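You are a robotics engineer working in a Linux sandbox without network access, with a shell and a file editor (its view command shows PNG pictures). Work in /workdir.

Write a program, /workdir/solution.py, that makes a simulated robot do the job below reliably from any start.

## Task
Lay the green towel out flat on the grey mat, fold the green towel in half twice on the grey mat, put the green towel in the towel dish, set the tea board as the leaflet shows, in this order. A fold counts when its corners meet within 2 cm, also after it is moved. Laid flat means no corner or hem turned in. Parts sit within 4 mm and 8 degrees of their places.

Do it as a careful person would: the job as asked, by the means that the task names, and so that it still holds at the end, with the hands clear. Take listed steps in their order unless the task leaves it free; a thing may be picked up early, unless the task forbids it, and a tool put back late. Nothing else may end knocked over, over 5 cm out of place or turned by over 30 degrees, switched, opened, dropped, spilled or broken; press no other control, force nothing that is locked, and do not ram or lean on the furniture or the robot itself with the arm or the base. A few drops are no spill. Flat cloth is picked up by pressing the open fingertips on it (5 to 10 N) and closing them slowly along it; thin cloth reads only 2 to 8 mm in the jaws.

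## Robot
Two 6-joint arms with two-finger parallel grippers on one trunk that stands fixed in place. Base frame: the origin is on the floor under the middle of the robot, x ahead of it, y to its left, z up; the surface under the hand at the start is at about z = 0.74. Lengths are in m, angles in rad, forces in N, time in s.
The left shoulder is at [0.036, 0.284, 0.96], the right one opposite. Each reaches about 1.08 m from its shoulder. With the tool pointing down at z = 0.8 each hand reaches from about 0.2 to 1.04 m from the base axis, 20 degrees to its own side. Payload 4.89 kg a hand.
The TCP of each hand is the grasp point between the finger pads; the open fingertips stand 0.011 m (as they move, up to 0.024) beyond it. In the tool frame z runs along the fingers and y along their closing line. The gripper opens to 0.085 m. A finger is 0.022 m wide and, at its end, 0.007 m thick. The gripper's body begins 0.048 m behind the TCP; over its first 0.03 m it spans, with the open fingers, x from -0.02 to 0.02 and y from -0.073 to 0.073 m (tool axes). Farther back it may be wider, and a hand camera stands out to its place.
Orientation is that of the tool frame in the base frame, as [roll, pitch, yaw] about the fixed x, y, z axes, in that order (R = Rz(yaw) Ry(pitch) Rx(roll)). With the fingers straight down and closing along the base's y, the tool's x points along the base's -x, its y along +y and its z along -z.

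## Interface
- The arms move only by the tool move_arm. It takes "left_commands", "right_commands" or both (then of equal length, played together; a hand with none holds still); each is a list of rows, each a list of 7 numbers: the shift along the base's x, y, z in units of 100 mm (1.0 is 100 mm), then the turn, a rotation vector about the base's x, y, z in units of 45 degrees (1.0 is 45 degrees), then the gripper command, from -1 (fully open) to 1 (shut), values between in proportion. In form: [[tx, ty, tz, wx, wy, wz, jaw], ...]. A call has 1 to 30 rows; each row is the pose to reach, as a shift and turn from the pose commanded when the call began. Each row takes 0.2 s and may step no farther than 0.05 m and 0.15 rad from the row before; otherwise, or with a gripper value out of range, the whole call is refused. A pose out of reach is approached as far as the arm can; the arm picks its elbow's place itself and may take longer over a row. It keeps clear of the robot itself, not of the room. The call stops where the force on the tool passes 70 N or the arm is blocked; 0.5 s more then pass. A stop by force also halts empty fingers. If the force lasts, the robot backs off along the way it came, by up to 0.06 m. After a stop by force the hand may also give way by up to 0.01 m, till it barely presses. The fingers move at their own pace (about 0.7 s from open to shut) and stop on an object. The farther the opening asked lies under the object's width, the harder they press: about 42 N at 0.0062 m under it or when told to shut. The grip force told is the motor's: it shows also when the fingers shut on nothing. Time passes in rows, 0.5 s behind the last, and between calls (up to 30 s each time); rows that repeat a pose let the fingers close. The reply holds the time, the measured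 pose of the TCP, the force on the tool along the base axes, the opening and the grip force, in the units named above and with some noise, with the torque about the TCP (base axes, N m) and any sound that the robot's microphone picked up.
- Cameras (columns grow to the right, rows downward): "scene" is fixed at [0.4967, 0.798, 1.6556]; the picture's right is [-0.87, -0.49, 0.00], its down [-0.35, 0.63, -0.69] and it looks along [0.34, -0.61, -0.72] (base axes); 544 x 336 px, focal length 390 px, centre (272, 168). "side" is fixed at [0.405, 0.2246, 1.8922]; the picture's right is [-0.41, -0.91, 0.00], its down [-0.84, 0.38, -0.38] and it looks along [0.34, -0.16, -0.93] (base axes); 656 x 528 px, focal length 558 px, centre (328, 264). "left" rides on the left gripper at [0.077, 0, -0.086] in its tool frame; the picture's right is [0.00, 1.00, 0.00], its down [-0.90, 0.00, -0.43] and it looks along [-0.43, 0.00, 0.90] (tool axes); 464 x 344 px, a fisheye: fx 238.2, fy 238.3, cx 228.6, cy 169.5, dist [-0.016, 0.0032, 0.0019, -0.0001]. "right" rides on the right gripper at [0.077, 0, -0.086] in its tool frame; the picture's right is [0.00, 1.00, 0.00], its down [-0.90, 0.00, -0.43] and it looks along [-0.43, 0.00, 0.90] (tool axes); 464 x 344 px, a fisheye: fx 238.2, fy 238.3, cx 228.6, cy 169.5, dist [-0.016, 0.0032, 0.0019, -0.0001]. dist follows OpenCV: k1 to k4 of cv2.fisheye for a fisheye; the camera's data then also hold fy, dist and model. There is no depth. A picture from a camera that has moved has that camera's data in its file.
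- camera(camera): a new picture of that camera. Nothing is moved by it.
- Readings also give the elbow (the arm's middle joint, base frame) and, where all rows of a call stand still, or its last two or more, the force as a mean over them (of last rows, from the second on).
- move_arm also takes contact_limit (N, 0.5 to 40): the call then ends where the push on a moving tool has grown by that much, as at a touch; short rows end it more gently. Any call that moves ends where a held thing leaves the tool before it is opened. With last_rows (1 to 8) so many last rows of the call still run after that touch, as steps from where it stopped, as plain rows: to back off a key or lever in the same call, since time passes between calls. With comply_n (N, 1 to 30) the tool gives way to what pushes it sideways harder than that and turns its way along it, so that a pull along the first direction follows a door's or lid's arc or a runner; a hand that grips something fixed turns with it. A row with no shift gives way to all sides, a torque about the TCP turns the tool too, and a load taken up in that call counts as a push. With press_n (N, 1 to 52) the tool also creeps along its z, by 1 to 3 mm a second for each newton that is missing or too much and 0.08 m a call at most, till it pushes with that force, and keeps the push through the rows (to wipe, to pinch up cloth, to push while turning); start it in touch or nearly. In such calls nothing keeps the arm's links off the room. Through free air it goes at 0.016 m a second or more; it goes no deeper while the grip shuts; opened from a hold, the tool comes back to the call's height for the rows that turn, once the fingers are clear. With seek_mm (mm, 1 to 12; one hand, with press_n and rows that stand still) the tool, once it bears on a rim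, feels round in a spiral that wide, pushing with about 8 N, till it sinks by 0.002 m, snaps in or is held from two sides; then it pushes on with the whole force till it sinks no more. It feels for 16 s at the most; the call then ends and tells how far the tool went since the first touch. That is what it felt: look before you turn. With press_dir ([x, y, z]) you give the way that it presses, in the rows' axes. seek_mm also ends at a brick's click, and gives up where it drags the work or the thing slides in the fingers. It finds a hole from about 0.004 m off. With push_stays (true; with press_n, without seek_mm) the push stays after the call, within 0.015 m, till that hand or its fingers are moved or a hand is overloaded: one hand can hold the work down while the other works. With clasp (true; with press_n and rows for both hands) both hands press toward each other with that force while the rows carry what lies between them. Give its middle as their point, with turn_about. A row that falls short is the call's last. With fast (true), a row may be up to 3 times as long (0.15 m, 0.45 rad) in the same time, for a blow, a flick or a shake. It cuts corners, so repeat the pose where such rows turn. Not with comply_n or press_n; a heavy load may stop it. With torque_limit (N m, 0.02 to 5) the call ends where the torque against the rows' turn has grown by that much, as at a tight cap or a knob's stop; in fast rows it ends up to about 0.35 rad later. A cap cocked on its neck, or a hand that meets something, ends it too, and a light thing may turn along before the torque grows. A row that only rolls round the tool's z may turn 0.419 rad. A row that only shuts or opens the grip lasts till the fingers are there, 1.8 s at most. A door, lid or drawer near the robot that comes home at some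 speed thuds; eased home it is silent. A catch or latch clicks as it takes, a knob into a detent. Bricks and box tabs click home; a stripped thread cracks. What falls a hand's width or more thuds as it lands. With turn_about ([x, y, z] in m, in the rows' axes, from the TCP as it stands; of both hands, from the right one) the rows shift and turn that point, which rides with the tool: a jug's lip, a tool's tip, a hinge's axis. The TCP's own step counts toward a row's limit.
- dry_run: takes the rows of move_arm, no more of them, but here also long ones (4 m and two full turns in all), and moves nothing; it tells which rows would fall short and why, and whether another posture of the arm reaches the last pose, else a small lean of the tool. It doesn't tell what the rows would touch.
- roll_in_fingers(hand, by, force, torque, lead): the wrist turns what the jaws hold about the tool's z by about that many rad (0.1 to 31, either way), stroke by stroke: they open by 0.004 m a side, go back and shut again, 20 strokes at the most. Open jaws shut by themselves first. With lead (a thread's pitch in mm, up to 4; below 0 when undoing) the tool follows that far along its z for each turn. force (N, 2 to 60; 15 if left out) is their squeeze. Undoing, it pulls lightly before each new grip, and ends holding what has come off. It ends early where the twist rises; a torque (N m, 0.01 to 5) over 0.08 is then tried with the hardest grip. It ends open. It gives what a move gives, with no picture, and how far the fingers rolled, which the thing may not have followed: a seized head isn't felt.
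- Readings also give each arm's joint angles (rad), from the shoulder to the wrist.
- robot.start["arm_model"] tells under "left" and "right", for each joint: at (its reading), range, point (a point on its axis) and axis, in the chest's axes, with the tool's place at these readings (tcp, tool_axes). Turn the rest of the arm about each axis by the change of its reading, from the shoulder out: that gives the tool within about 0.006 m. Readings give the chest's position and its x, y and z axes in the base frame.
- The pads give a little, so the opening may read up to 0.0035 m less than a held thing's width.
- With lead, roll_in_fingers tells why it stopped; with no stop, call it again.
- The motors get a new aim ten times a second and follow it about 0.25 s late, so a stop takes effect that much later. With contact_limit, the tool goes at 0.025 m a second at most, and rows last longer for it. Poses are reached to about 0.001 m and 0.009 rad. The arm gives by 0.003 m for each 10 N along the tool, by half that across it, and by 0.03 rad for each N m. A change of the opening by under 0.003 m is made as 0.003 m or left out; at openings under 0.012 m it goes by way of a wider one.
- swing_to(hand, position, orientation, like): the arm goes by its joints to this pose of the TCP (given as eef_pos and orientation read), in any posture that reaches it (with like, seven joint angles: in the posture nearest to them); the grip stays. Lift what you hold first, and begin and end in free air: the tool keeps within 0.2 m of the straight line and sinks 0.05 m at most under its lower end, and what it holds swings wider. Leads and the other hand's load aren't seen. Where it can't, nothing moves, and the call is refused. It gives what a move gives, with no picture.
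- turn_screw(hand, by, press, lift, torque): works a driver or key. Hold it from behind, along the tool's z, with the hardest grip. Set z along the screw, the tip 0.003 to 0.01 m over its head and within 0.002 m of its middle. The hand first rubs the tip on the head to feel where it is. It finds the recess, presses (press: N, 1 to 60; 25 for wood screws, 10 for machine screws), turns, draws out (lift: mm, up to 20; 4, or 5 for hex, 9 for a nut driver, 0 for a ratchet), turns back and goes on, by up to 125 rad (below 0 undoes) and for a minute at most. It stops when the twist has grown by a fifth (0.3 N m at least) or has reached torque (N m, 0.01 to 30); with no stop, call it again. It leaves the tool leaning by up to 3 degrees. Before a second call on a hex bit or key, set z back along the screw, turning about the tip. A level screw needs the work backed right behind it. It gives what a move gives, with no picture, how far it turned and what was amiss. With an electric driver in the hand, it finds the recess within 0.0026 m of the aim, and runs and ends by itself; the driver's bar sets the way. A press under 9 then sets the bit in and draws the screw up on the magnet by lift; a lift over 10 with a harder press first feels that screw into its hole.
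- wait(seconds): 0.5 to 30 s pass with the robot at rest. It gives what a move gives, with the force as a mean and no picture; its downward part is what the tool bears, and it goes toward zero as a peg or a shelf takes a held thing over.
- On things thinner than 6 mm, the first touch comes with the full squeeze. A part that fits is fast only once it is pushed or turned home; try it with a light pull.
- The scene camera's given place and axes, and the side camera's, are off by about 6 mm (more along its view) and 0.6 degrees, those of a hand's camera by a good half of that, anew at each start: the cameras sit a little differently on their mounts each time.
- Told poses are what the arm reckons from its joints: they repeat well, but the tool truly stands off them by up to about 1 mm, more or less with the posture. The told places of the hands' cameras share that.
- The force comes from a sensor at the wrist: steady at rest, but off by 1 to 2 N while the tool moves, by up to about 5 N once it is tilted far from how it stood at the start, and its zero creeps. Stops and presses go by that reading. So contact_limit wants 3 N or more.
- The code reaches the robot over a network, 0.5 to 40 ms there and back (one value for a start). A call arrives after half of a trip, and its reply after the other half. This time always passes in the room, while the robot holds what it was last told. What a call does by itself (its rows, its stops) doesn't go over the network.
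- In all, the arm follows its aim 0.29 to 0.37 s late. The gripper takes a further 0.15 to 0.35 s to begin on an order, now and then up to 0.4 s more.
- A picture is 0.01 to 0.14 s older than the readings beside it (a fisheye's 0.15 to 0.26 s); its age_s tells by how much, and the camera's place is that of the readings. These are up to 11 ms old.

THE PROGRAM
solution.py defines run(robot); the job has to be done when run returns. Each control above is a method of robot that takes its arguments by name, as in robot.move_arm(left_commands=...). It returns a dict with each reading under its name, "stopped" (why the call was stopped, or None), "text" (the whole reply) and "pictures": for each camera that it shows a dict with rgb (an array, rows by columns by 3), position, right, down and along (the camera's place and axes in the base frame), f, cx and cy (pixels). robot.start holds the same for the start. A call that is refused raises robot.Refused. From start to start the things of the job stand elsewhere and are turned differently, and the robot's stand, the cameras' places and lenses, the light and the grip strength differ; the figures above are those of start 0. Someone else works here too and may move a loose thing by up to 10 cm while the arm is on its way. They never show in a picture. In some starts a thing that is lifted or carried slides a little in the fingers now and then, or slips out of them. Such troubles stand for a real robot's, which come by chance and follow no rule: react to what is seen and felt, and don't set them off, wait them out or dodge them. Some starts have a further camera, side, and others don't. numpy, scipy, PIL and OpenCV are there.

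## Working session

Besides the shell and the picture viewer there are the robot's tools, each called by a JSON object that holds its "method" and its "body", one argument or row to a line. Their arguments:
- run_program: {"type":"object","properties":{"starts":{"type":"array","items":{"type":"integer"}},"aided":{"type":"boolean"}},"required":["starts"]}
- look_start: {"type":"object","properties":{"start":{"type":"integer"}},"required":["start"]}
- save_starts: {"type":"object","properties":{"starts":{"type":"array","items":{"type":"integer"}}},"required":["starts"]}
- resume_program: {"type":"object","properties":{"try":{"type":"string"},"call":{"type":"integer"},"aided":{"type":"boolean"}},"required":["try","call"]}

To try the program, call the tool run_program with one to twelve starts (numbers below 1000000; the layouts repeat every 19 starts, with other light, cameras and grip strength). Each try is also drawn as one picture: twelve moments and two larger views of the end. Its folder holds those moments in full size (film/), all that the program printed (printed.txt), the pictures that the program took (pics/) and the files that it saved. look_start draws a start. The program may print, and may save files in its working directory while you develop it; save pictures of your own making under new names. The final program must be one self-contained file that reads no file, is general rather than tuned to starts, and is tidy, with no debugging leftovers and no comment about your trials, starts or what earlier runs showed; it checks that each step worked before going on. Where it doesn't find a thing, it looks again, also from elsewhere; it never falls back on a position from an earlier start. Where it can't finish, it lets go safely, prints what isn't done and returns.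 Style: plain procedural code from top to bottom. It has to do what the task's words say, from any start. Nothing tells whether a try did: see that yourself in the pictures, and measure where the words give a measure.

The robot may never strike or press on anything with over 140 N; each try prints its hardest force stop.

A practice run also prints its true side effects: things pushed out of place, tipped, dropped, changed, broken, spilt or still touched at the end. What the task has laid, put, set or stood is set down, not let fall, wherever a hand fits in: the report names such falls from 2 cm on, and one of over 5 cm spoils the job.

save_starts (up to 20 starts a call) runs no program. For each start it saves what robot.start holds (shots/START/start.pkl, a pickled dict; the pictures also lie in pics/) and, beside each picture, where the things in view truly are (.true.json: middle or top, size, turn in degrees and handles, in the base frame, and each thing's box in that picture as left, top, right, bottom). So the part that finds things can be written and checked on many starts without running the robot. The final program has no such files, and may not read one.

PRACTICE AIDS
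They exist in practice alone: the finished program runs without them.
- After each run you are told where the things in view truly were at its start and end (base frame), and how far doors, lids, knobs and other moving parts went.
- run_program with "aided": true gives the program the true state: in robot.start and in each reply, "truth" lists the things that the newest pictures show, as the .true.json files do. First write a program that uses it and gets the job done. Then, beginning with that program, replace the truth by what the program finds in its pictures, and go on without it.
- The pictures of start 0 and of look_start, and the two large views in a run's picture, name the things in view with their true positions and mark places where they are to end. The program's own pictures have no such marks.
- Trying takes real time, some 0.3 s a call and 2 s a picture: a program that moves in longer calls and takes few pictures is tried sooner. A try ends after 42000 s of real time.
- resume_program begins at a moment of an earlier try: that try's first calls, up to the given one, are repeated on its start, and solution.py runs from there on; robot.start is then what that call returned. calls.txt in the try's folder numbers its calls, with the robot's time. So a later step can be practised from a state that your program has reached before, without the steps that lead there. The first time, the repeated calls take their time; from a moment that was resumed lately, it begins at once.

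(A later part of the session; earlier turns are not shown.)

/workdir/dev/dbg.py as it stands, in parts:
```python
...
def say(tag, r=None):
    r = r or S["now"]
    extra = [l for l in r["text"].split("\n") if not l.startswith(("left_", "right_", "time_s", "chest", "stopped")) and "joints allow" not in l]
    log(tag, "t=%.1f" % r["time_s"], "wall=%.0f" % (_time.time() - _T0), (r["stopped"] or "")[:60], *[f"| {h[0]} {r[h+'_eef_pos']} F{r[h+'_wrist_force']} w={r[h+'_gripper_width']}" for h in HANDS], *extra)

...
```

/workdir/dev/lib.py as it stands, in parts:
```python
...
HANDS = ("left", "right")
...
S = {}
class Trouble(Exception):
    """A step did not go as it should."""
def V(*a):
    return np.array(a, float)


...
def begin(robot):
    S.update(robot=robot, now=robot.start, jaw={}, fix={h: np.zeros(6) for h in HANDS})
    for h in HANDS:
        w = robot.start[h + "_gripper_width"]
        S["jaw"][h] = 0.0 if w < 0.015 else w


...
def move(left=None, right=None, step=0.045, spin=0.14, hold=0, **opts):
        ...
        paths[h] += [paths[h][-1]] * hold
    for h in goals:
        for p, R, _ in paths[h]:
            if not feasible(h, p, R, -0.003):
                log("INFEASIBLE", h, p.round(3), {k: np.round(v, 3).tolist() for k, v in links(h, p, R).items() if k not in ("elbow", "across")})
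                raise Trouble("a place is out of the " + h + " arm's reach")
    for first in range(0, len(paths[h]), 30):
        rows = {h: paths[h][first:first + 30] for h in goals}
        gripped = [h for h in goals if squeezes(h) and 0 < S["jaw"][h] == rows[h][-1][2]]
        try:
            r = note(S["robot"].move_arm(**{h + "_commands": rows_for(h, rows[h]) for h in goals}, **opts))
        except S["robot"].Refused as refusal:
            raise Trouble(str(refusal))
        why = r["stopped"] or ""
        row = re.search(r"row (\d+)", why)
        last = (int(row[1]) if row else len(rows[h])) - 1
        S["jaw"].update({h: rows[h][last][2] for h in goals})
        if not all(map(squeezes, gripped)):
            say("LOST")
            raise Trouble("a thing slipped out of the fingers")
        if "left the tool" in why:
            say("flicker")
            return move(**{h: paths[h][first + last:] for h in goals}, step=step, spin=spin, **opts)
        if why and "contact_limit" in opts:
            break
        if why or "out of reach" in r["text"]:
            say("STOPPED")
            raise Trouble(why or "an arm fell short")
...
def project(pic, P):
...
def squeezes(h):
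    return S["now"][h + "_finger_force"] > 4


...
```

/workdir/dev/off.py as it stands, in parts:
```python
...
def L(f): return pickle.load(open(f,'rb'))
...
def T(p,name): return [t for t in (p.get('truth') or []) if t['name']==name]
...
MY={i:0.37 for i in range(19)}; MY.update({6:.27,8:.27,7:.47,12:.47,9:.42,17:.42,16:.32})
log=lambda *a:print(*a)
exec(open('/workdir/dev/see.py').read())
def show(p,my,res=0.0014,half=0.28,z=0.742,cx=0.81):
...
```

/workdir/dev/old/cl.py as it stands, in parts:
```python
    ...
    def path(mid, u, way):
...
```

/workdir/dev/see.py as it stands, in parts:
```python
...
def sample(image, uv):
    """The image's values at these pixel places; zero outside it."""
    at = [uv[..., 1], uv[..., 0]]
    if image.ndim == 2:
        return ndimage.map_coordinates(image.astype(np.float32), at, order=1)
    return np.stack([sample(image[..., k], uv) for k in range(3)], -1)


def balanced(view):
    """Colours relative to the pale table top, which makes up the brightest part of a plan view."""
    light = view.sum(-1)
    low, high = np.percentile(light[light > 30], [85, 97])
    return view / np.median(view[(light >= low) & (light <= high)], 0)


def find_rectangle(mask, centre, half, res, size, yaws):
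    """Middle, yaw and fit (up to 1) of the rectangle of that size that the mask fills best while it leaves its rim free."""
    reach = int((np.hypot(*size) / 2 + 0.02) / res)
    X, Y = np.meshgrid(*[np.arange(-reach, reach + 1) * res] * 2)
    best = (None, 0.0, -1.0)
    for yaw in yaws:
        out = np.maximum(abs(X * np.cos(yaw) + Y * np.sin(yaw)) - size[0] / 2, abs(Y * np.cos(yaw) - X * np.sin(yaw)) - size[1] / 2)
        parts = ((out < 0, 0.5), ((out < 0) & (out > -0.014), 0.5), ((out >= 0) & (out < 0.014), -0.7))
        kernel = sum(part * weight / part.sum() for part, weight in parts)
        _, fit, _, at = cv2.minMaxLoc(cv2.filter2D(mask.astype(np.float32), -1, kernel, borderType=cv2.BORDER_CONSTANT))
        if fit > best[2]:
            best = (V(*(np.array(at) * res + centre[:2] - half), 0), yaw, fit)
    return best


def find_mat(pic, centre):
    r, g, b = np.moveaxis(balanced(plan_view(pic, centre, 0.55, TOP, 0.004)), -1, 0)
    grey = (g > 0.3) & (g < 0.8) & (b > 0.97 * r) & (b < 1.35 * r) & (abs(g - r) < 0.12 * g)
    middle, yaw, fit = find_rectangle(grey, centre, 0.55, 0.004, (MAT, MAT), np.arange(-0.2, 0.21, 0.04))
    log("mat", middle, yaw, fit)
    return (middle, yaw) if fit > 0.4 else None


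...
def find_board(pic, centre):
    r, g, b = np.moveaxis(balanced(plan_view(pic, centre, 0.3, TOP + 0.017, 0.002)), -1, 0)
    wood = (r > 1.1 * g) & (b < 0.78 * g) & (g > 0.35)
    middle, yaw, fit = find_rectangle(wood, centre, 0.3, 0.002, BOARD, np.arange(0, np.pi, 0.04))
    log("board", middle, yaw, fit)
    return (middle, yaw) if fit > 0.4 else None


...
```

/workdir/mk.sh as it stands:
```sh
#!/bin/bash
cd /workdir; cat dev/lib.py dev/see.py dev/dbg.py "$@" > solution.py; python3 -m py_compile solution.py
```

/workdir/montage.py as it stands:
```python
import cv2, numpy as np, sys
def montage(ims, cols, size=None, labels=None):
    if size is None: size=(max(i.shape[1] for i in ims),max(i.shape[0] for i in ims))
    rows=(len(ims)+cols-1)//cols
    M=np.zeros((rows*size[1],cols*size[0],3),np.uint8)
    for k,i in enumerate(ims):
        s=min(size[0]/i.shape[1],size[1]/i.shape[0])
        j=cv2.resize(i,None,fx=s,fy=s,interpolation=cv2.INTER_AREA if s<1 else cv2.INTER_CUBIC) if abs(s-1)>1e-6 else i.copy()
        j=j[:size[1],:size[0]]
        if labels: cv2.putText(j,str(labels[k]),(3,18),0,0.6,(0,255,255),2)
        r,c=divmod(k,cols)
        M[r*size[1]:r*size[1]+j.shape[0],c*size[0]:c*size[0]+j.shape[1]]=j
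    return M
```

```bash
cd /workdir; cat dev/tsee.py dev/tea.py
```

```text
# Each round thing: the height and the radii of the band that shows from above, and its look as rings (shade, from, to, weight).
LOOKS = {
    "teapot": (0.052, 0.014, 0.021, (("dim", 0, 0.015, 0.6), ("red", 0.019, 0.025, 0.4), ("dim", 0.019, 0.023, -0.6))),
    "strainer": (0.039, 0.014, 0.024, (("steel", 0, 0.019, 1), ("steel", 0.026, 0.032, -0.7), ("blue", 0, 0.02, -1))),
    "lid": (0.009, 0.018, 0.025, (("clay", 0, 0.019, 1), ("clay", 0.033, 0.04, -1), ("dim", 0, 0.015, -0.5))),
    "cup": (0.034, 0.018, 0.026, (("blue", 0, 0.021, 1), ("blue", 0.027, 0.033, -0.7))),
    "big ring": (0.003, 0.019, 0.029, (("line", 0.023, 0.0255, 1), ("line", 0, 0.018, -1), ("wood", 0, 0.018, 0.5), ("any", 0, 0.018, -0.5))),
    "small ring": (0.003, 0.013, 0.023, (("line", 0.017, 0.0195, 1), ("line", 0, 0.013, -1), ("wood", 0, 0.013, 0.5), ("any", 0, 0.013, -0.5))),
}


def shades(pic, centre, z):
    """Masks of a plan view, 0.6 m wide, for the colours of the tea things."""
    r, g, b = np.moveaxis(balanced(cv2.GaussianBlur(plan_view(pic, centre, 0.3, z), (0, 0), 0.8)), -1, 0)
    seen = r + g + b > 0
    return dict(any=np.ones_like(seen), dim=seen & (g < 0.24), red=r > 1.12 * g, blue=(b > 1.18 * g) & (r < 0.9 * g),
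                clay=(r > 1.19 * g) & (r * b > 1.06 * g * g) & (g > 0.13),
                steel=(g > 0.05) & (g < 0.55) & (r < 1.25 * g) & (r > 0.88 * g) & (b > 0.8 * g) & (b < 1.2 * g),
                wood=(r > 1.08 * g) & (b < 0.88 * g) & (g > 0.35), line=g < 0.86 * cv2.morphologyEx(g, cv2.MORPH_CLOSE, np.ones((11, 11))))


def find_round(pic, kind, centre, foot, within, least=0.78):
    """All things of that kind that stand on the height foot within that distance of centre, the best fit first."""
    masks = shades(pic, centre, foot + LOOKS[kind][0])
    radius = np.hypot(*np.mgrid[-42:43, -42:43]) * 0.001
    fit = 0
    for shade, inner, outer, weight in LOOKS[kind][3]:
        band = (radius >= inner) & (radius <= outer)
        fit = fit + cv2.filter2D(masks[shade].astype(np.float32), -1, band * weight / band.sum())
    Y, X = np.mgrid[-300:300, -300:300] * 0.001
    fit = fit * ((np.hypot(X, Y) < within) & (X + centre[0] > S["front"]) & (Y + centre[1] > S["side"]))
    found = []
    while fit.max() > least:
        at = np.unravel_index(fit.argmax(), fit.shape)
        near = np.hypot(X - X[at], Y - Y[at])
        best = (near < 0.008) & (fit > fit[at] - 0.03)
        found.append(V(centre[0] + X[best].mean(), centre[1] + Y[best].mean(), foot))
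        log('      found', kind, found[-1].round(4), '%.2f' % fit[at])
        fit[near < 0.04] = 0
    return found


def centred(pic, kind, place):
    """The exact middle of a round thing: where its edges are sharpest when averaged round the circle."""
    height, inner, outer, _ = LOOKS[kind]
    spokes = np.array([flat(a) for a in np.arange(0, 2 * np.pi, np.pi / 30)])
    points = place + height * UP + np.arange(inner, outer, 0.0003)[:, None, None] * spokes
    image = np.sqrt(pic["rgb"].astype(np.float32))

    def blur(shift):
        profile = sample(image, project(pic, points + lifted(shift) * 0.001)).mean(1)
        return -(ndimage.gaussian_filter1d(profile, 1.5, axis=0, order=1) ** 2).sum()

    shift = optimize.brute(blur, [(-4, 4)] * 2, Ns=9, finish=None)
    return place + 0.001 * lifted(optimize.fmin(blur, shift, xtol=0.03, initial_simplex=shift + [[0, 0], [0.5, 0], [0, 0.5]], disp=False))


def spout_heading(pic, place):
    """The direction of the teapot's spout, which from above is wider, longer and darker than the handle opposite."""
    image = np.log(pic["rgb"][..., 1] + 8.0)
    across = np.linspace(-0.007, 0.007, 29)

    def shadow(a):
        points = place + 0.042 * UP + np.linspace(0.038, 0.054, 12)[:, None, None] * flat(a) + across[:, None] * flat(a + np.pi / 2)
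        light = sample(image, project(pic, points)).mean(0)
        return np.maximum(0, min(light[0], light[-1]) - light)

    a = max(np.arange(0, np.pi, 0.03), key=lambda a: sum(shadow(a + k) @ (0.007 - abs(across)) for k in (0, np.pi)))
    ends = [shadow(a) + 1e-6, shadow(a + np.pi) + 1e-6]
    log('      spout widths %.1f %.1f' % (ends[0].sum(), ends[1].sum()))
    return a + sum(end @ across / end.sum() for end in ends) / 0.09 + np.pi * (ends[1].sum() > ends[0].sum())


def board_frame(pic, centre):
    """The tea board's middle and its axes: along the row of small rings, and from that row toward the big ring."""
    found = find_board(pic, centre)
    rings = find_round(pic, "small ring", found[0], BOARD_TOP, 0.1) if found else []
    if not rings:
        return None
    middle, along = found[0], flat(found[1])
    if len(rings) > 1:
        along = lifted(line(np.array([centred(pic, "small ring", ring) for ring in rings]))[1])
    return middle, turn(UP, angle(along) + np.pi * (np.cross(along, rings[0] - middle)[2] > 0))


# Each tea thing: its width and height where it is gripped, how far the fingertips reach under that, its radius and its height.
GRIPS = {"teapot": (0.058, 0.027, 0.016, 0.03, 0.052), "strainer": (0.041, 0.034, 0.013, 0.021, 0.039),
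         "lid": (0.013, 0.025, 0.0085, 0.022, 0.032), "cup": (0.046, 0.032, 0.02, 0.023, 0.034)}
# The leaflet's steps: the thing, its place on the board, the height of its foot there, what it sits on and the foot of that.
SETTING = (("teapot", (0, 0.0355), BOARD_TOP, "big ring", BOARD_TOP), ("strainer", (0, 0.0355), 0.7785, "teapot", BOARD_TOP),
           ("lid", (0, 0.0355), 0.81, "strainer", 0.7785), ("cup", (0.061, -0.041), BOARD_TOP, "small ring", BOARD_TOP),
           ("cup", (0, -0.041), BOARD_TOP, "small ring", BOARD_TOP), ("cup", (-0.061, -0.041), BOARD_TOP, "small ring", BOARD_TOP))


def on_board(board, spot, z):
    """The place of a spot on the board, whose first number counts toward the robot's left."""
    middle, frame = board
    return lifted(middle + frame @ [spot[0] * np.sign(frame[1, 0]), spot[1], 0], z)


def facing(yaw, lean):
    """The tool's axes with the camera on the side of yaw and the fingers leaned that way."""
    return tool(yaw + np.pi, lean, yaw)


def gripping(kind, place, yaw, lean):
    span, height, depth = GRIPS[kind][:3]
    R = facing(yaw, lean)
    return place + height * UP + R[:, 2] * ((depth - 0.007 * np.sin(lean)) / np.cos(lean) - tip_length(span)), R


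def looking(kind, place, yaw):
    """The waypoint that brings the camera straight over a thing."""
    R = facing(yaw, 0.2)
    return place + (LOOKS[kind][0] + 0.235) * UP - R @ [0.077, 0, -0.086], R


def within_reach(p, R):
    """The right arm gets there, and its forearm stays over this table wherever it is low."""
    end = links("right", p, R)["end"]
    return feasible("right", p, R, 0.008) and (end[1] > S["side"] - 0.005 or end[2] > 1.07)


def posts(kind, place, spout=0.0):
    """Upright cylinders (x, y, top, radius) that enclose a tea thing."""
    radius, top = GRIPS[kind][3:]
    arms = [place + k * flat(spout) for k in (-0.048, -0.038, 0.038, 0.048)] if kind == "teapot" else []
    return [(*place[:2], place[2] + top, radius)] + [(*p[:2], place[2] + top, 0.007) for p in arms]


def slab(middle, R, size, top):
    """Upright cylinders that fill a flat box."""
    return [(*(middle + R @ [u, v, 0])[:2], top, 0.012) for u in np.linspace(-1, 1, 11) * (size[0] / 2 - 0.01)
            for v in np.linspace(-1, 1, 11) * (size[1] / 2 - 0.01)]


def hand_points(p, R, opening):
    """Points on the outside of the fingers, the gripper's body and the camera."""
    tip, half = tip_length(opening), opening / 2
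    finger = ((half, tip), (half + 0.008, tip), (half + 0.009, tip - 0.02), (half + 0.016, tip - 0.035), (half + 0.031, tip - 0.055), (0.07, -0.08))
    body = ((-0.02, -0.048), (-0.04, -0.08), (-0.04, -0.12), (0.05, -0.065), (0.075, -0.06), (0.1, -0.07))
    points = [(x, side * y, z) for x in (-0.012, 0, 0.012) for side in (-1, 1) for y, z in finger]
    return p + np.array(points + [(x, y, z) for y in (-0.025, 0, 0.025) for x, z in body]) @ R.T


def gaps(points, obstacles):
    """How far each point is beside each obstacle, and how far over it."""
    obstacles = np.array(obstacles)
    return np.linalg.norm(points[:, None, :2] - obstacles[:, :2], axis=-1) - obstacles[:, 3], points[:, None, 2] - obstacles[:, 2]


def carrying(kind, source, goal, yaws, lean, obstacles):
    """Waypoints that take the held thing, upright, clear over whatever is in its way."""
    count = 3 + int(max(np.linalg.norm(goal - source) / 0.015, abs(yaws[1] - yaws[0]) / 0.13))
    rings = ((0.01, 0), (0.023, 0)) + ((0.04, 0.012), (0.055, 0.018)) * (kind == "teapot")
    underside = np.array([radius * flat(a) + height * UP for a in np.arange(0, 6.2, 0.4) for radius, height in rings])
    way, rises = [], []
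    for place, yaw in zip(np.linspace(lifted(source, TABLE), lifted(goal, TABLE), count), np.linspace(*yaws, count)):
        way.append(gripping(kind, place, yaw, lean))
        beside, higher = gaps(np.r_[hand_points(*way[-1], GRIPS[kind][0]), place + underside], obstacles)
        rises.append(0.01 - higher[beside < 0.006].min(initial=0.003))
    return [(p + rise * UP, R) for (p, R), rise in zip(way, ndimage.maximum_filter1d(rises, 3))]


def choose_grip(kind, source, base, seat, goal, obstacles, stack, spouts):
    """The hand's yaw at the source and at the goal, and its lean, that leave the most room."""
    def room(place, shown, at, yaw, lean):
        p, R = gripping(kind, place, yaw, lean)
        free = 0.2 < yaw - heading("right", place) < 2 * np.pi - 0.2
        if not (free and within_reach(p, R) and within_reach(*looking(shown, at, yaw))):
            return -1.0
        return min(0.012, np.maximum(*gaps(hand_points(p, R, GRIPS[kind][0] + 0.012), obstacles)).min())

    options, yaws = [], np.arange(0, 7.1, 0.13)
    for lean in np.arange(0, 0.85, 0.1):
        ends = {yaw: room(goal, seat, base, yaw, lean) for yaw in yaws} if not spouts else None
        for yaw in yaws:
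            first, skew = room(source, kind, source, yaw, lean), abs(np.sin(yaw - spouts[0])) if spouts else 0.0
            if first < 0.001 or skew > 0.65:
                continue
            if spouts:
                ends = {end: room(goal, seat, base, end, lean) for end in yaw + wrap(spouts[1] - spouts[0]) + V(-2, 0, 2) * np.pi}
            options += [(min(first, last) + 0.2 * (first + last) - 0.012 * lean - 0.003 * skew - 0.0005 * abs(end - yaw), yaw, end, lean)
                        for end, last in ends.items() if last > 0.001]
    for score, yaw, end, lean in sorted(options, reverse=True)[:300]:
        way = carrying(kind, source, goal, (yaw, end), lean, obstacles + stack)
        if all(within_reach(*w) for w in way + [(way[-1][0] + 0.05 * UP, way[-1][1])]):
            log("   grip", kind, "yaw %.2f -> %.2f lean %.1f room %.4f %.4f" % (yaw, end, lean, room(source, kind, source, yaw, lean), room(goal, seat, base, end, lean)))
            return yaw, end, lean
    raise Trouble("the hand has no room to grip the " + kind)


def look_for(kind, place, yaw):
    """Looks closely at a thing that should be at that place. Gives its exact middle and the picture."""
    go("right", above("right", 0.89), looking(kind, place, yaw), hold=2)
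    pic = shot("right", "close_" + kind.replace(" ", "_"))
    found = find_round(pic, kind, place, place[2], 0.012)
    if not found:
        raise Trouble("the " + kind + " is not where it should be")
    seen = centred(pic, kind, found[0])
    compare(pic, kind, seen, spout_heading(pic, seen) if kind == "teapot" else None)
    return seen, pic


def survey_tea(done):
    """Looks over the tea things, from further places if any is missing. Gives the board and the things that are not yet set."""
    board, things = None, {}
    taken = {k: [spot for name, spot, *_ in done if name == k] for k in GRIPS}
    loose = {k: sum(name == k for name, *_ in SETTING) - len(taken[k]) for k in GRIPS}
    for x, y, z in ((-0.06, -0.47, 0.28), (-0.1, -0.4, 0.24), (-0.02, -0.55, 0.3), (-0.08, -0.3, 0.3)):
        go("right", above("right", 0.92), (on_mat(x, y, z), facing(np.pi, 0.05), 0.085), hold=2)
        pic = shot("right", "tea")
        board = board or board_frame(pic, on_mat(-0.1, -0.3))
        if board is None:
            continue
        for k in GRIPS:
            for foot in (TABLE, BOARD_TOP):
                for p in find_round(pic, k, on_mat(-0.06, -0.42), foot, 0.3) if len(things.setdefault(k, [])) < loose[k] else []:
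                    known = [q for q, _ in things[k]] + [on_board(board, spot, foot) for spot in taken[k]]
                    inside = (abs((p - board[0]) @ board[1])[:2] < V(*BOARD) / 2).all()
                    if all(np.linalg.norm(p - q) > 0.03 for q in known) and inside == (foot > TABLE) and len(things[k]) < loose[k]:
                        things[k].append((p, spout_heading(pic, centred(pic, k, p)) if k == "teapot" else 0.0))
        if all(len(things[k]) == loose[k] for k in GRIPS):
            return board, things
    raise Trouble("the " + (next(k for k in GRIPS if len(things[k]) < loose[k]) if board else "tea board") + " was not found")


def true_camera():
    """Two opposite looks at the teapot show by how much the right camera's place is still off."""
    place = survey_tea([])[1]["teapot"][0][0]
    yaws = [a for a in np.arange(0.8, 3.0, 0.2) if all(within_reach(*looking("teapot", place, a + k)) for k in (0, np.pi))]
    if yaws:
        (first, pic), (second, _) = (look_for("teapot", place, min(yaws, key=lambda a: abs(a - 1.8)) + k) for k in (0, np.pi))
        S["fix"]["right"][:3] += axes(pic) @ (second - first) / 2


def take_part(kind, place, yaw, lean):
    """Grips a tea thing, after a last look that it still stands there."""
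    p, R = gripping(kind, place, yaw, lean)
    span, height, depth, _, top = GRIPS[kind]
    go("right", (lifted(p, pose("right")[0][2]), R, 0.085), (p + (top - height + depth + 0.02) * UP,), hold=2)
    if not find_round(shot("right", "hover_" + kind), kind, place, place[2], 0.005, 0.5):
        raise Trouble("the " + kind + " has been moved")
    go("right", (None, None, max(0.03, span + 0.012)))
    if go("right", (p,), step=0.005, hold=2, contact_limit=5)["stopped"]:
        raise Trouble("the fingers met something beside the " + kind)
    go("right", (p, R, span - 0.007), hold=4); say("gripped")
    if not squeezes("right"):
        raise Trouble("the fingers missed the " + kind)


def lower_part(p, R, under):
    """Lowers the held thing till it bears, to that far under p at most. Gives how far over p the hand is then, and the push on it."""
    go("right", (lifted(p, pose("right")[0][2]), R), hold=3)
    free = wrench("right")
    for _ in range(4):
        stopped = go("right", (p - under * UP,), step=0.0015, contact_limit=3.5)["stopped"]
        go("right", (None,), hold=2)
        force, torque = (now - before for now, before in zip(wrench("right"), free))
        high = pose("right")[0][2] - p[2]
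        log("   lowered high %.4f" % high, "force", force.round(1), "torque", torque.round(3), "w", width("right"), S["now"]["right_finger_force"])
        if not stopped or force[2] > 1.5 or high < 0.0025:
            break
    return high, torque


def let_go():
    """The fingers open a little and rise off the thing."""
    go("right", (None, None, min(0.085, width("right") + 0.012)), hold=4)
    go("right", above("right", pose("right")[0][2] + 0.045), step=0.015)


def set_part(step):
    """Does one step of the leaflet, and checks that the thing then sits in its place."""
    kind, spot, foot, seat, seat_foot = SETTING[step]
    board, things = survey_tea(SETTING[:step])
    middle, frame = board
    source, spout = things[kind].pop(np.argmax([p[1] for p, _ in things[kind]]))
    base, wanted = on_board(board, spot, seat_foot), angle(-frame[:, 0])
    obstacles = slab(middle, frame, BOARD, BOARD_TOP + 0.003) + slab(*S["dish"], (DISH, DISH), TABLE + 0.022)
    obstacles += [post for k in things for p, a in things[k] for post in posts(k, p, a)]
    stack = [post for k, at, z, _, _ in SETTING[:step] for post in posts(k, on_board(board, at, z), wanted)]
    yaw, end, lean = choose_grip(kind, source, base, seat, lifted(base, foot), obstacles + (stack if kind == "cup" else []), stack,
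                                 (spout, wanted) if kind == "teapot" else None)
    goal = lifted(look_for(seat, base, end)[0], foot)
    source, pic = look_for(kind, source, yaw)
    turned = wrap(spout_heading(pic, source) - spout) if kind == "teapot" else 0.0
    if abs(turned) > 0.15:
        raise Trouble("the teapot has been turned")
    way = carrying(kind, source, goal, (yaw, end - turned), lean, obstacles + stack)
    take_part(kind, source, yaw, lean)
    go("right", *way, step=0.025, hold=1); say("carried")
    # The fingertips reach under the strainer's collar, so it sinks the last bit into the teapot by itself.
    short = 0.0095 * (kind == "strainer")
    p, R = gripping(kind, goal + short * UP + turn(UP, end) @ S["nudge"], end - turned, lean)
    high, torque = lower_part(p, R, 0.008 * (not short))
    if abs(high) > 0.003:
        S["nudge"] = S["nudge"] - 0.0012 * turn(UP, -end) @ unit(np.cross(UP, torque))
        go("right", above("right", pose("right")[0][2] + 0.01), *[(p + max(high, 0) * UP, R) for p, R in way[::-1]], step=0.025)
        lower_part(*gripping(kind, source, yaw, lean), 0.008)
        raise Trouble("the " + kind + " did not go into its place")
    let_go()
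    sits, pic = look_for(kind, goal, end)
    turned = wrap(spout_heading(pic, sits) - wanted) if step < 3 else 0.0
    log("   SITS", kind, ((sits - goal)[:2] * 1000).round(1), "turned %.1f" % np.degrees(turned))
    if np.linalg.norm(sits - goal) > {"lid": 0.012, "strainer": 0.005}.get(kind, 0.0027) or kind == "teapot" and abs(turned) > 0.08:
        raise Trouble("the " + kind + " does not sit in its place")


def persist(job, tries, *args):
    """Does a job, and does it over after letting go if it goes wrong."""
    for attempt in range(tries):
        try:
            return job(*args)
        except Trouble as trouble:
            log("   AGAIN", trouble)
            let_go()
            if attempt == tries - 1:
                raise


def set_board():
    persist(true_camera, 3)
    for step in range(len(SETTING)):
        log("STEP", step)
        S["nudge"] = np.zeros(3)
        persist(set_part, 7, step)
```

```bash
cd /workdir; python3 - <<'E'
import re
s=open('dev/lib.py').read()
s=s.replace('''        gripped = [h for h in goals if squeezes(h) and 0 < S["jaw"][h] == rows[h][-1][2]]
''','')
s=s.replace('''        if not all(map(squeezes, gripped)):
            say("LOST")
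''','''        if S["laden"] and not squeezes("right"):
            say("LOST")
''')
s=s.replace('''S.update(robot=robot, now=robot.start, jaw={},''','''S.update(robot=robot, now=robot.start, laden=False, jaw={},''')
open('dev/lib.py','w').write(s)
s=open('dev/tea.py').read()
s=s.replace('''        raise Trouble("the fingers missed the " + kind)
''','''        raise Trouble("the fingers missed the " + kind)
    S["laden"] = True
''')
s=s.replace('''    """The fingers open a little and rise off the thing."""
''','''    """The fingers open a little and rise off the thing."""
    S["laden"] = False
''')
open('dev/tea.py','w').write(s)
E
cat > /tmp/a1.py <<'E'
import sys; sys.path.insert(0,'/workdir/dev')
from off import *
import glob
rows=[]
seen=set()
for d in sorted(glob.glob('/workdir/runs/0[4-6]*_start*'))[::-1]:
    s=int(d.split('start')[-1].split('_')[0]) if d.split('start')[-1].split('_')[0].isdigit() else None
    if s is None or s in seen: continue
    f=sorted(glob.glob(d+'/k001_left_cal.pkl'))
    if not f: continue
    seen.add(s)
    p=L(f[0]); my=MY[s%19]
    def col(x,y):
        P=np.array([[x+a,y+b,0.741] for a in (-.01,0,.01) for b in (-.01,0,.01)])
        return sample(p['rgb'],project(p,P)).mean(0)
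    mat=col(0.81,my); tab=col(0.585,my)*0+col(1.04,my+0.15)
    rows.append((s,mat.round(),tab.round(),(mat/tab).round(2),(p['rgb']>=254).all(-1).mean().round(2), d[-14:]))
for r in sorted(rows,key=lambda r:r[0]): print(*r)
E
python3 /tmp/a1.py
```

```text
0 [144. 139. 123.] [235. 227. 195.] [0.61 0.61 0.63] 0.0 uns/066_start0
1 [137. 127. 108.] [236. 220. 181.] [0.58 0.58 0.6 ] 0.0 uns/062_start1
2 [126. 114.  99.] [225. 204. 170.] [0.56 0.56 0.58] 0.0 uns/062_start2
3 [159. 139. 120.] [248. 230. 195.] [0.64 0.6  0.62] 0.0 uns/062_start3
4 [170. 159. 141.] [254. 254. 220.] [0.67 0.62 0.64] 0.0 uns/066_start4
5 [149. 133. 116.] [255. 231. 190.] [0.58 0.58 0.61] 0.0 uns/063_start5
6 [98. 85. 73.] [216. 187. 153.] [0.45 0.45 0.48] 0.0 uns/065_start6
7 [147. 140. 130.] [220. 207. 180.] [0.67 0.68 0.72] 0.0 uns/066_start7
8 [99. 97. 90.] [217. 210. 183.] [0.45 0.46 0.49] 0.0 uns/060_start8
9 [156. 149. 134.] [47. 39. 29.] [3.32 3.85 4.58] 0.0 uns/063_start9
12 [143. 132. 115.] [196. 177. 147.] [0.73 0.74 0.79] 0.0 ns/063_start12
13 [130. 118. 105.] [212. 190. 158.] [0.62 0.62 0.67] 0.0 ns/062_start13
16 [118. 113. 102.] [215. 205. 173.] [0.55 0.55 0.59] 0.0 ns/062_start16
24 [144. 130. 113.] [230. 205. 167.] [0.62 0.64 0.67] 0.0 ns/066_start24
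29 [128. 119. 105.] [220. 203. 169.] [0.58 0.59 0.62] 0.0 ns/067_start29
36 [142. 130. 113.] [108.  95.  79.] [1.31 1.36 1.44] 0.0 ns/066_start36
39 [165. 155. 142.] [254. 250. 219.] [0.65 0.62 0.65] 0.0 ns/067_start39
40 [137. 123. 106.] [233. 207. 169.] [0.59 0.59 0.63] 0.0 ns/067_start40
41 [131. 121. 108.] [228. 208. 174.] [0.58 0.58 0.62] 0.0 ns/067_start41
42 [137. 134. 132.] [238. 235. 218.] [0.58 0.57 0.6 ] 0.0 ns/067_start42
43 [153. 141. 122.] [244. 229. 193.] [0.63 0.61 0.63] 0.0 ns/067_start43
44 [111. 101.  90.] [238. 217. 181.] [0.47 0.47 0.49] 0.0 ns/067_start44
46 [111. 101.  87.] [237. 213. 173.] [0.47 0.47 0.5 ] 0.0 ns/067_start46
47 [110.  99.  91.] [174. 160. 142.] [0.63 0.62 0.64] 0.0 ns/067_start47
50 [139. 133. 120.] [107.  99.  82.] [1.3  1.34 1.47] 0.0 ns/067_start50
53 [145. 138. 130.] [231. 217. 191.] [0.63 0.64 0.68] 0.0 ns/066_start53
55 [148. 140. 124.] [44. 38. 29.] [3.36 3.7  4.31] 0.0 ns/067_start55
56 [137. 124. 108.] [239. 214. 173.] [0.58 0.58 0.62] 0.0 ns/067_start56
57 [141. 128. 111.] [234. 211. 172.] [0.6  0.61 0.65] 0.0 ns/068_start57
58 [168. 150. 136.] [254. 253. 221.] [0.66 0.59 0.61] 0.0 ns/068_start58
59 [143. 127. 112.] [243. 218. 181.] [0.59 0.58 0.62] 0.0 ns/068_start59
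61 [124. 117. 108.] [219. 205. 178.] [0.57 0.57 0.61] 0.0 ns/068_start61
62 [128. 120. 107.] [220. 205. 172.] [0.58 0.59 0.62] 0.0 ns/068_start62
65 [131. 115.  98.] [250. 233. 199.] [0.52 0.49 0.5 ] 0.0 ns/068_start65
66 [176. 155. 135.] [67. 54. 41.] [2.62 2.85 3.33] 0.0 ns/068_start66
67 [130. 117. 104.] [225. 205. 170.] [0.58 0.57 0.61] 0.0 ns/068_start67
68 [125. 110.  97.] [209. 181. 149.] [0.6  0.61 0.65] 0.0 ns/068_start68
70 [179. 175. 160.] [255. 255. 242.] [0.7  0.69 0.66] 0.01 ns/068_start70
71 [143. 131. 115.] [255. 255. 228.] [0.56 0.52 0.51] 0.0 ns/068_start71
74 [153. 136. 123.] [185. 168. 142.] [0.83 0.81 0.87] 0.0 ns/068_start74
```

```bash
cd /workdir; cat > /tmp/a2.py <<'E'
import sys; sys.path.insert(0,'/workdir/dev')
from off import *
import glob
for run,s in (('068',65),('068',70),('066',4),('066',24)):
  my=MY[s%19]
  print(run,s)
  for f in sorted(glob.glob(f'/workdir/runs/{run}_start{s}/k*.pkl'))[:16]:
    p=L(f)
    def col(x,y,z=0.741):
        P=np.array([[x+a,y+b,z] for a in (-.005,0,.005) for b in (-.005,0,.005)])
        return sample(p['rgb'],project(p,P)).mean(0).round()
    print('  ',f[-22:],col(0.81,my-0.18),col(0.78,my-0.225), p['rgb'].mean().round(), np.percentile(p['rgb'][...,1],[50,90,99]))
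E
python3 /tmp/a2.py
```

```text
068 65
   rt65/k001_left_cal.pkl [147. 131. 113.] [226. 198. 160.] 113.0 [114. 217. 236.]
   rt65/k002_left_cal.pkl [160. 143. 123.] [242. 211. 171.] 124.0 [132. 234. 243.]
   rt65/k003_left_cal.pkl [142. 126. 109.] [0. 0. 0.] 109.0 [115. 211. 223.]
   t65/k004_right_cal.pkl [164. 145. 127.] [242. 210. 171.] 121.0 [127. 210. 254.]
   t65/k005_right_cal.pkl [163. 145. 126.] [247. 217. 177.] 114.0 [128. 169. 247.]
   t65/k006_right_cal.pkl [172. 153. 134.] [254. 235. 192.] 131.0 [143. 214. 255.]
   65/k007_right_heap.pkl [162. 143. 125.] [247. 216. 176.] 126.0 [138. 215. 251.]
   65/k008_right_heap.pkl [0. 0. 0.] [0. 0. 0.] 117.0 [124. 199. 220.]
   t65/k009_left_hang.pkl [0. 0. 0.] [0. 0. 0.] 99.0 [ 91. 189. 240.]
   t65/k010_left_hang.pkl [0. 0. 0.] [0. 0. 0.] 104.0 [ 92. 207. 243.]
   t65/k011_left_hang.pkl [0. 0. 0.] [0. 0. 0.] 89.0 [ 82. 172. 219.]
   65/k012_right_hang.pkl [0. 0. 0.] [0. 0. 0.] 92.0 [ 80. 181. 228.]
   65/k013_right_hang.pkl [0. 0. 0.] [0. 0. 0.] 99.0 [ 95. 192. 247.]
   65/k014_right_hang.pkl [0. 0. 0.] [0. 0. 0.] 93.0 [ 86. 192. 228.]
   k015_left_triangle.pkl [148. 130. 113.] [233. 203. 164.] 113.0 [110. 222. 243.]
   65/k016_left_sheet.pkl [0. 0. 0.] [0. 0. 0.] 100.0 [ 84. 230. 240.]
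068 70
   rt70/k001_left_cal.pkl [135. 128. 115.] [240. 223. 189.] 139.0 [148. 254. 255.]
   rt70/k002_left_cal.pkl [188. 183. 167.] [255. 255. 234.] 151.0 [179. 254. 255.]
   rt70/k003_left_cal.pkl [181. 175. 159.] [255. 253. 218.] 140.0 [131. 255. 255.]
066 4
   art4/k001_left_cal.pkl [127. 116. 100.] [199. 178. 145.] 128.0 [135. 244. 255.]
   art4/k002_left_cal.pkl [158. 147. 129.] [218. 196. 161.] 127.0 [140. 242. 254.]
   art4/k003_left_cal.pkl [132. 121. 106.] [0. 0. 0.] 121.0 [132. 242. 253.]
   rt4/k004_right_cal.pkl [170. 158. 139.] [233. 209. 172.] 129.0 [142. 226. 255.]
   rt4/k005_right_cal.pkl [152. 141. 125.] [210. 189. 156.] 111.0 [127. 171. 237.]
   rt4/k006_right_cal.pkl [151. 141. 124.] [206. 185. 152.] 113.0 [120. 199. 239.]
   t4/k007_right_dish.pkl [157. 145. 129.] [212. 191. 158.] 125.0 [136. 208. 243.]
   rt4/k008_right_tea.pkl [162. 151. 134.] [216. 195. 162.] 129.0 [140. 213. 249.]
   right_close_teapot.pkl [0. 0. 0.] [0. 0. 0.] 121.0 [125. 213. 230.]
   right_close_teapot.pkl [70. 63. 54.] [214. 193. 159.] 114.0 [120. 210. 230.]
   rt4/k011_right_tea.pkl [155. 144. 127.] [208. 187. 156.] 123.0 [133. 205. 239.]
   right_close_teapot.pkl [161. 150. 132.] [219. 197. 163.] 119.0 [125. 218. 238.]
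   ght_close_big_ring.pkl [101.  90.  76.] [134.  75.  51.] 114.0 [126.   200.   222.85]
   right_close_teapot.pkl [83. 72. 61.] [212. 191. 159.] 119.0 [130. 210. 245.]
   rt4/k015_right_tea.pkl [156. 145. 129.] [217. 195. 162.] 125.0 [135. 208. 242.]
   ght_close_strainer.pkl [0. 0. 0.] [24. 18. 12.] 115.0 [120. 208. 220.]
066 24
   rt24/k001_left_cal.pkl [124. 110.  95.] [212. 185. 149.] 94.0 [101. 180. 213.]
   rt24/k002_left_cal.pkl [159. 144. 124.] [250. 221. 179.] 109.0 [117. 201. 232.]
   rt24/k003_left_cal.pkl [135. 120. 103.] [54. 48. 38.] 96.0 [108. 185. 215.]
   t24/k004_right_cal.pkl [154. 137. 117.] [242. 211. 169.] 96.0 [ 99. 176. 213.]
   t24/k005_right_cal.pkl [137. 122. 104.] [217. 188. 151.] 85.0 [ 92. 145. 188.]
   t24/k006_right_cal.pkl [136. 121. 103.] [215. 187. 149.] 94.0 [100. 162. 195.]
   24/k007_right_dish.pkl [144. 128. 110.] [220. 191. 153.] 101.0 [109. 172. 195.]
   t24/k008_right_tea.pkl [141. 125. 107.] [217. 188. 151.] 99.0 [107. 169. 192.]
   right_close_teapot.pkl [0. 0. 0.] [0. 0. 0.] 96.0 [101. 172. 194.]
   right_close_teapot.pkl [133. 117. 100.] [204. 177. 142.] 89.0 [ 94. 162. 188.]
   t24/k011_right_tea.pkl [136. 121. 103.] [209. 181. 145.] 95.0 [103. 163. 184.]
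   right_close_teapot.pkl [142. 125. 107.] [217. 189. 151.] 95.0 [101. 173. 200.]
   ght_close_big_ring.pkl [145. 129. 110.] [224. 194. 155.] 86.0 [ 80. 162. 193.]
   right_close_teapot.pkl [138. 122. 105.] [212. 184. 147.] 89.0 [ 95. 163. 186.]
   t24/k015_right_tea.pkl [143. 126. 109.] [221. 191. 154.] 102.0 [107. 176. 203.]
   ght_close_strainer.pkl [26. 21. 15.] [26. 20. 15.] 104.0 [109. 186. 208.]
```

{"method": "save_starts", "body": {
  "starts": [1000,1001,1002,1003,1004,1005,1006,1007,1008,1009,1010,1011,1012,1013,1014,1015,1016,1017,1018,1019]
}}

```text
shots/1000: start.pkl, pics/000_scene.true.json, pics/000_right.true.json, pics/000_left.true.json, pics/000_side.true.json
shots/1001: start.pkl, pics/000_scene.true.json, pics/000_right.true.json, pics/000_left.true.json, pics/000_side.true.json
shots/1002: start.pkl, pics/000_scene.true.json, pics/000_right.true.json, pics/000_left.true.json, pics/000_side.true.json
shots/1003: start.pkl, pics/000_scene.true.json, pics/000_right.true.json, pics/000_left.true.json, pics/000_side.true.json
shots/1004: start.pkl, pics/000_scene.true.json, pics/000_right.true.json, pics/000_left.true.json, pics/000_side.true.json
shots/1005: start.pkl, pics/000_scene.true.json, pics/000_right.true.json, pics/000_left.true.json, pics/000_side.true.json
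shots/1006: start.pkl, pics/000_scene.true.json, pics/000_right.true.json, pics/000_left.true.json, pics/000_side.true.json
shots/1007: start.pkl, pics/000_scene.true.json, pics/000_right.true.json, pics/000_left.true.json, pics/000_side.true.json
shots/1008: start.pkl, pics/000_scene.true.json, pics/000_right.true.json, pics/000_left.true.json, pics/000_side.true.json
shots/1009: start.pkl, pics/000_scene.true.json, pics/000_right.true.json, pics/000_left.true.json, pics/000_side.true.json
shots/1010: start.pkl, pics/000_scene.true.json, pics/000_right.true.json, pics/000_left.true.json, pics/000_side.true.json
shots/1011: start.pkl, pics/000_scene.true.json, pics/000_right.true.json, pics/000_left.true.json, pics/000_side.true.json
shots/1012: start.pkl, pics/000_scene.true.json, pics/000_right.true.json, pics/000_left.true.json, pics/000_side.true.json
shots/1013: start.pkl, pics/000_scene.true.json, pics/000_right.true.json, pics/000_left.true.json, pics/000_side.true.json
shots/1014: start.pkl, pics/000_scene.true.json, pics/000_right.true.json, pics/000_left.true.json, pics/000_side.true.json
shots/1015: start.pkl, pics/000_scene.true.json, pics/000_right.true.json, pics/000_left.true.json, pics/000_side.true.json
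shots/1016: start.pkl, pics/000_scene.true.json, pics/000_right.true.json, pics/000_left.true.json, pics/000_side.true.json
shots/1017: start.pkl, pics/000_scene.true.json, pics/000_right.true.json, pics/000_left.true.json, pics/000_side.true.json
shots/1018: start.pkl, pics/000_scene.true.json, pics/000_right.true.json, pics/000_left.true.json, pics/000_side.true.json
shots/1019: start.pkl, pics/000_scene.true.json, pics/000_right.true.json, pics/000_left.true.json, pics/000_side.true.json
```

```bash
cd /workdir; cat > /tmp/a3.py <<'E'
import sys; sys.path.insert(0,'/workdir/dev')
from off import *
for i in list(range(19))+list(range(1000,1020)):
    st=pickle.load(open(f'/workdir/shots/{i}/start.pkl','rb'))
    o=[]
    for h in HANDS:
        im=st['pictures'][h]['rgb']; l=im.astype(float).sum(-1)
        lo,hi=np.percentile(l,[85,97]); 
        o.append(f"{np.median(im[(l>=lo)&(l<=hi)],0)} burnt {(im.max(-1)>250).mean():.2f}")
    print(i,i%19,*o)
E
python3 /tmp/a3.py
```

```text
0 0 [192. 177. 147.] burnt 0.01 [247. 212. 170.] burnt 0.07
1 1 [180. 161. 130.] burnt 0.00 [197. 168. 131.] burnt 0.01
2 2 [184. 163. 134.] burnt 0.00 [194. 172. 140.] burnt 0.00
3 3 [225. 193. 159.] burnt 0.05 [187. 166. 141.] burnt 0.02
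4 4 [239. 216. 179.] burnt 0.07 [195. 161. 117.] burnt 0.01
5 5 [193. 168. 137.] burnt 0.02 [179. 154. 127.] burnt 0.00
6 6 [170. 143. 113.] burnt 0.00 [177. 160. 133.] burnt 0.00
7 7 [208. 192. 166.] burnt 0.01 [185. 165. 139.] burnt 0.00
8 8 [165. 156. 134.] burnt 0.00 [210. 181. 148.] burnt 0.02
9 9 [213. 197. 164.] burnt 0.01 [208. 190. 156.] burnt 0.00
10 10 [188. 174. 146.] burnt 0.00 [197. 175. 145.] burnt 0.00
11 11 [208. 183. 148.] burnt 0.01 [182. 163. 131.] burnt 0.01
12 12 [234. 210. 175.] burnt 0.03 [180. 154. 120.] burnt 0.00
13 13 [157. 138. 114.] burnt 0.00 [186. 164. 134.] burnt 0.00
14 14 [207. 186. 151.] burnt 0.04 [211. 190. 158.] burnt 0.01
15 15 [189. 169. 136.] burnt 0.00 [186. 159. 127.] burnt 0.00
16 16 [152. 138. 114.] burnt 0.00 [174. 157. 124.] burnt 0.00
17 17 [179. 154. 127.] burnt 0.00 [170. 150. 121.] burnt 0.00
18 18 [227. 201. 167.] burnt 0.04 [183. 160. 132.] burnt 0.00
1000 12 [234. 200. 166.] burnt 0.05 [208. 182. 149.] burnt 0.02
1001 13 [211. 167. 130.] burnt 0.05 [204. 175. 142.] burnt 0.00
1002 14 [221. 188. 155.] burnt 0.06 [185. 152. 124.] burnt 0.00
1003 15 [231. 213. 188.] burnt 0.00 [199. 189. 172.] burnt 0.01
1004 16 [172. 155. 131.] burnt 0.00 [165. 143. 117.] burnt 0.00
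1005 17 [185. 164. 134.] burnt 0.00 [192. 179. 148.] burnt 0.01
1006 18 [146. 133. 112.] burnt 0.00 [167. 141. 116.] burnt 0.00
1007 0 [179. 160. 137.] burnt 0.00 [196. 173. 147.] burnt 0.01
1008 1 [157. 137. 113.] burnt 0.00 [188. 165. 137.] burnt 0.00
1009 2 [197. 179. 152.] burnt 0.00 [184. 166. 138.] burnt 0.00
1010 3 [216. 191. 156.] burnt 0.06 [202. 180. 147.] burnt 0.00
1011 4 [193. 174. 140.] burnt 0.01 [104.  95.  77.] burnt 0.00
1012 5 [188. 170. 141.] burnt 0.00 [199. 174. 141.] burnt 0.00
1013 6 [207. 177. 146.] burnt 0.03 [178. 149. 119.] burnt 0.00
1014 7 [191. 168. 136.] burnt 0.00 [189. 165. 134.] burnt 0.00
1015 8 [174. 163. 136.] burnt 0.00 [200. 176. 142.] burnt 0.00
1016 9 [206. 185. 163.] burnt 0.02 [233. 204. 170.] burnt 0.03
1017 10 [202. 182. 154.] burnt 0.00 [211. 187. 157.] burnt 0.01
1018 11 [226. 202. 167.] burnt 0.00 [228. 206. 173.] burnt 0.03
1019 12 [228. 201. 165.] burnt 0.00 [187. 168. 139.] burnt 0.00
```

```bash
cd /workdir; python3 - <<'E'
s=open('dev/see.py').read()
a=s.index('def balanced'); b=s.index('def find_rectangle')
s=s[:a]+'''def balanced(view):
    """Colours relative to the pale table top, which makes up the brightest part of a plan view. Burnt-out colours are filled up."""
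    light, burnt = view.sum(-1), view > 247

    def brightest(where):
        low, high = np.percentile(light[where], [85, 97])
        return np.median(view[where & (light >= low) & (light <= high)], 0)

    tint = brightest((light > 30) & ~burnt.any(-1))
    view = view / (tint * (brightest(light > 30) / tint).max())
    return np.where(burnt, view.max(-1, keepdims=True), view)


'''+s[b:]
open('dev/see.py','w').write(s)
E
cat > /tmp/a4.py <<'E'
import sys; sys.path.insert(0,'/workdir/dev')
import off
from off import *
import glob
LOG=[]
off.log=lambda *a:LOG.append(a)
seen=set()
def gain(p,g): return dict(p,rgb=np.clip(p['rgb']*float(g),0,255).astype(np.uint8))
for d in sorted(glob.glob('/workdir/runs/0[6]*_start*'))[::-1]:
    t=d.split('start')[-1]
    if not t.isdigit() or int(t) in seen: continue
    s=int(t)
    f=sorted(glob.glob(d+'/k001_left_cal.pkl'))
    if not f: continue
    seen.add(s); p=L(f[0]); my=MY[s%19]; o=[]
    for g in (0.7,1,1.2,1.45):
        m=find_mat(gain(p,g),V(0.8,0.35)); fit=LOG[-1][-1]
        o.append('%.2f/%3.0f'%(fit,np.linalg.norm(LOG[-1][1][:2]-[0.81,my])*1000))
    f=sorted(glob.glob(d+'/k006_right_cal.pkl'))
    if f:
        p=L(f[0]); t=T(p,'tea board'); o.append('| board')
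        if t:
          c=V(*(t[0].get('centre') or t[0].get('middle')))
          for g in (0.7,1,1.2,1.45):
            find_board(gain(p,g),V(0.71,my-0.3)); o.append('%.2f/%3.0f'%(LOG[-1][-1],np.linalg.norm((LOG[-1][1]-c)[:2])*1000))
    print(s,*o)
E
python3 /tmp/a4.py
```

```text
74 0.89/  4 0.80/  4 0.77/  4 0.85/  6 | board 0.83/  4 0.83/  4 0.82/  4 0.83/  4
71 0.58/  7 0.72/  4 0.83/  4 0.73/  2 | board 0.74/  3 0.74/  3 0.76/  3 0.76/  3
70 0.05/558 0.71/  4 0.70/  2 0.35/  2
68 0.85/  4 0.85/  4 0.85/  4 0.77/  4 | board 0.68/ 10 0.68/ 10 0.68/ 10 0.65/ 10
67 0.87/  7 0.87/  7 0.81/  7 0.84/  7 | board 0.75/  3 0.75/  3 0.75/  3 0.73/  4
66 0.11/442 0.76/  6 0.91/  4 0.91/  6 | board 0.48/  7 0.49/  5 0.49/  5 0.33/  5
65 0.46/  4 0.83/  4 0.79/  4 0.68/  4 | board 0.85/  7 0.86/  7 0.82/  7 0.34/  6
62 0.84/  8 0.85/  8 0.77/  8 0.72/  8 | board 0.74/ 11 0.73/ 11 0.74/ 11 0.68/  9
61 0.77/  2 0.77/  2 0.68/  2 0.78/  2 | board 0.87/  9 0.87/  9 0.87/  9 0.87/  9
59 0.89/  4 0.89/  4 0.78/  4 0.71/  4 | board 0.74/  6 0.74/  6 0.73/  6 0.69/  6
58 0.11/572 0.64/  8 0.79/  8 0.74/  4 | board 0.76/  4 0.76/  4 0.76/  4 0.68/  4
57 0.88/  4 0.89/  4 0.80/  4 0.87/  7 | board 0.76/  6 0.76/  6 0.76/  6 0.72/  6
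56 0.78/  7 0.78/  7 0.69/ 38 0.90/  7 | board 0.71/  8 0.71/  8 0.71/  8 0.69/  8
55 0.85/  0 0.86/  0 0.69/  4 0.72/  8 | board 0.73/  6 0.73/  6 0.73/  6 0.74/  4
50 0.78/  2 0.78/  2 0.75/  2 0.82/  6 | board 0.83/  4 0.84/  4 0.83/  4 0.85/  4
47 0.90/  9 0.90/  6 0.83/  6 0.71/  6 | board 0.69/  8 0.69/  8 0.69/  8 0.69/  8
46 0.77/  2 0.78/  4 0.69/  2 0.89/  2 | board 0.72/ 12 0.72/ 12 0.72/ 12 0.64/ 10
44 0.85/  2 0.86/  2 0.80/  2 0.91/  2 | board 0.81/  6 0.81/  6 0.79/  6 0.80/  6
43 0.87/  4 0.90/  4 0.76/  4 0.73/  4 | board 0.67/  7 0.67/  7 0.69/  7 0.66/  7
42 0.79/  6 0.79/  6 0.67/  6 0.66/ 11 | board 0.79/  6 0.79/  6 0.75/  6 0.66/  6
41 0.88/  4 0.89/  4 0.77/  4 0.82/  4 | board 0.83/  4 0.83/  4 0.81/  4 0.71/  4
40 0.79/  2 0.79/  2 0.71/  2 0.84/  2 | board 0.76/  4 0.76/  4 0.76/  4 0.77/  4
39 0.75/  2 0.65/  4 0.81/  2 0.26/  7 | board 0.81/  9 0.82/  9 0.79/  9 0.68/  7
29 0.86/  2 0.85/  2 0.81/  2 0.75/  2 | board 0.72/  8 0.71/  8 0.71/  8 0.70/  8
7 0.80/  4 0.80/  4 0.77/  4 0.74/  6 | board 0.74/  8 0.74/  8 0.74/  9 0.75/  8
53 0.79/  2 0.78/  2 0.70/  6 0.69/  6 | board 0.74/  6 0.74/  6 0.75/  6 0.65/  6
4 0.50/  6 0.74/  4 0.74/  4 0.40/  7 | board 0.86/  3 0.86/  3 0.88/  3 0.79/  4
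36 0.91/  0 0.84/  8 0.75/  8 0.88/  0 | board 0.74/  6 0.73/  6 0.73/  6 0.71/  6
24 0.82/ 13 0.83/ 13 0.84/ 13 0.89/ 12 | board 0.79/  5 0.80/  5 0.79/  5 0.76/  5
0 0.85/  4 0.83/  4 0.61/  8 0.93/  4 | board 0.80/  5 0.78/  5 0.76/  4 0.31/  5
6 0.83/  6 0.83/  6 0.83/  6 0.81/  6 | board 0.72/  6 0.72/  6 0.72/  6 0.71/  4
9 0.88/  0 0.91/  4 0.77/  4 0.70/  9 | board 0.70/  9 0.70/  9 0.70/  9 0.57/  9
5 0.88/  2 0.82/  2 0.72/  2 0.86/  2 | board 0.78/  4 0.78/  4 0.78/  4 0.77/  4
12 0.92/  2 0.92/  2 0.88/  2 0.94/  2 | board 0.79/  9 0.79/  9 0.79/  9 0.80/  9
3 0.56/ 11 0.86/  7 0.90/ 10 0.87/ 10 | board 0.75/  5 0.75/  5 0.75/  5 0.61/  5
2 0.82/  4 0.83/  4 0.77/  4 0.78/  4 | board 0.71/  8 0.71/  8 0.70/  8 0.70/  8
16 0.87/  6 0.88/  6 0.81/  6 0.78/  6 | board 0.78/  6 0.78/  6 0.78/  6 0.78/  6
13 0.88/  8 0.88/  8 0.87/  8 0.86/  8 | board 0.81/  6 0.81/  6 0.78/  4 0.52/  5
1 0.82/  8 0.82/  8 0.72/  8 0.83/  8 | board 0.82/  3 0.82/  3 0.81/  3 0.83/  1
8 0.69/ 10 0.69/ 10 0.68/ 10 0.71/ 10 | board 0.86/ 10 0.86/ 10 0.85/ 10 0.84/ 10
```

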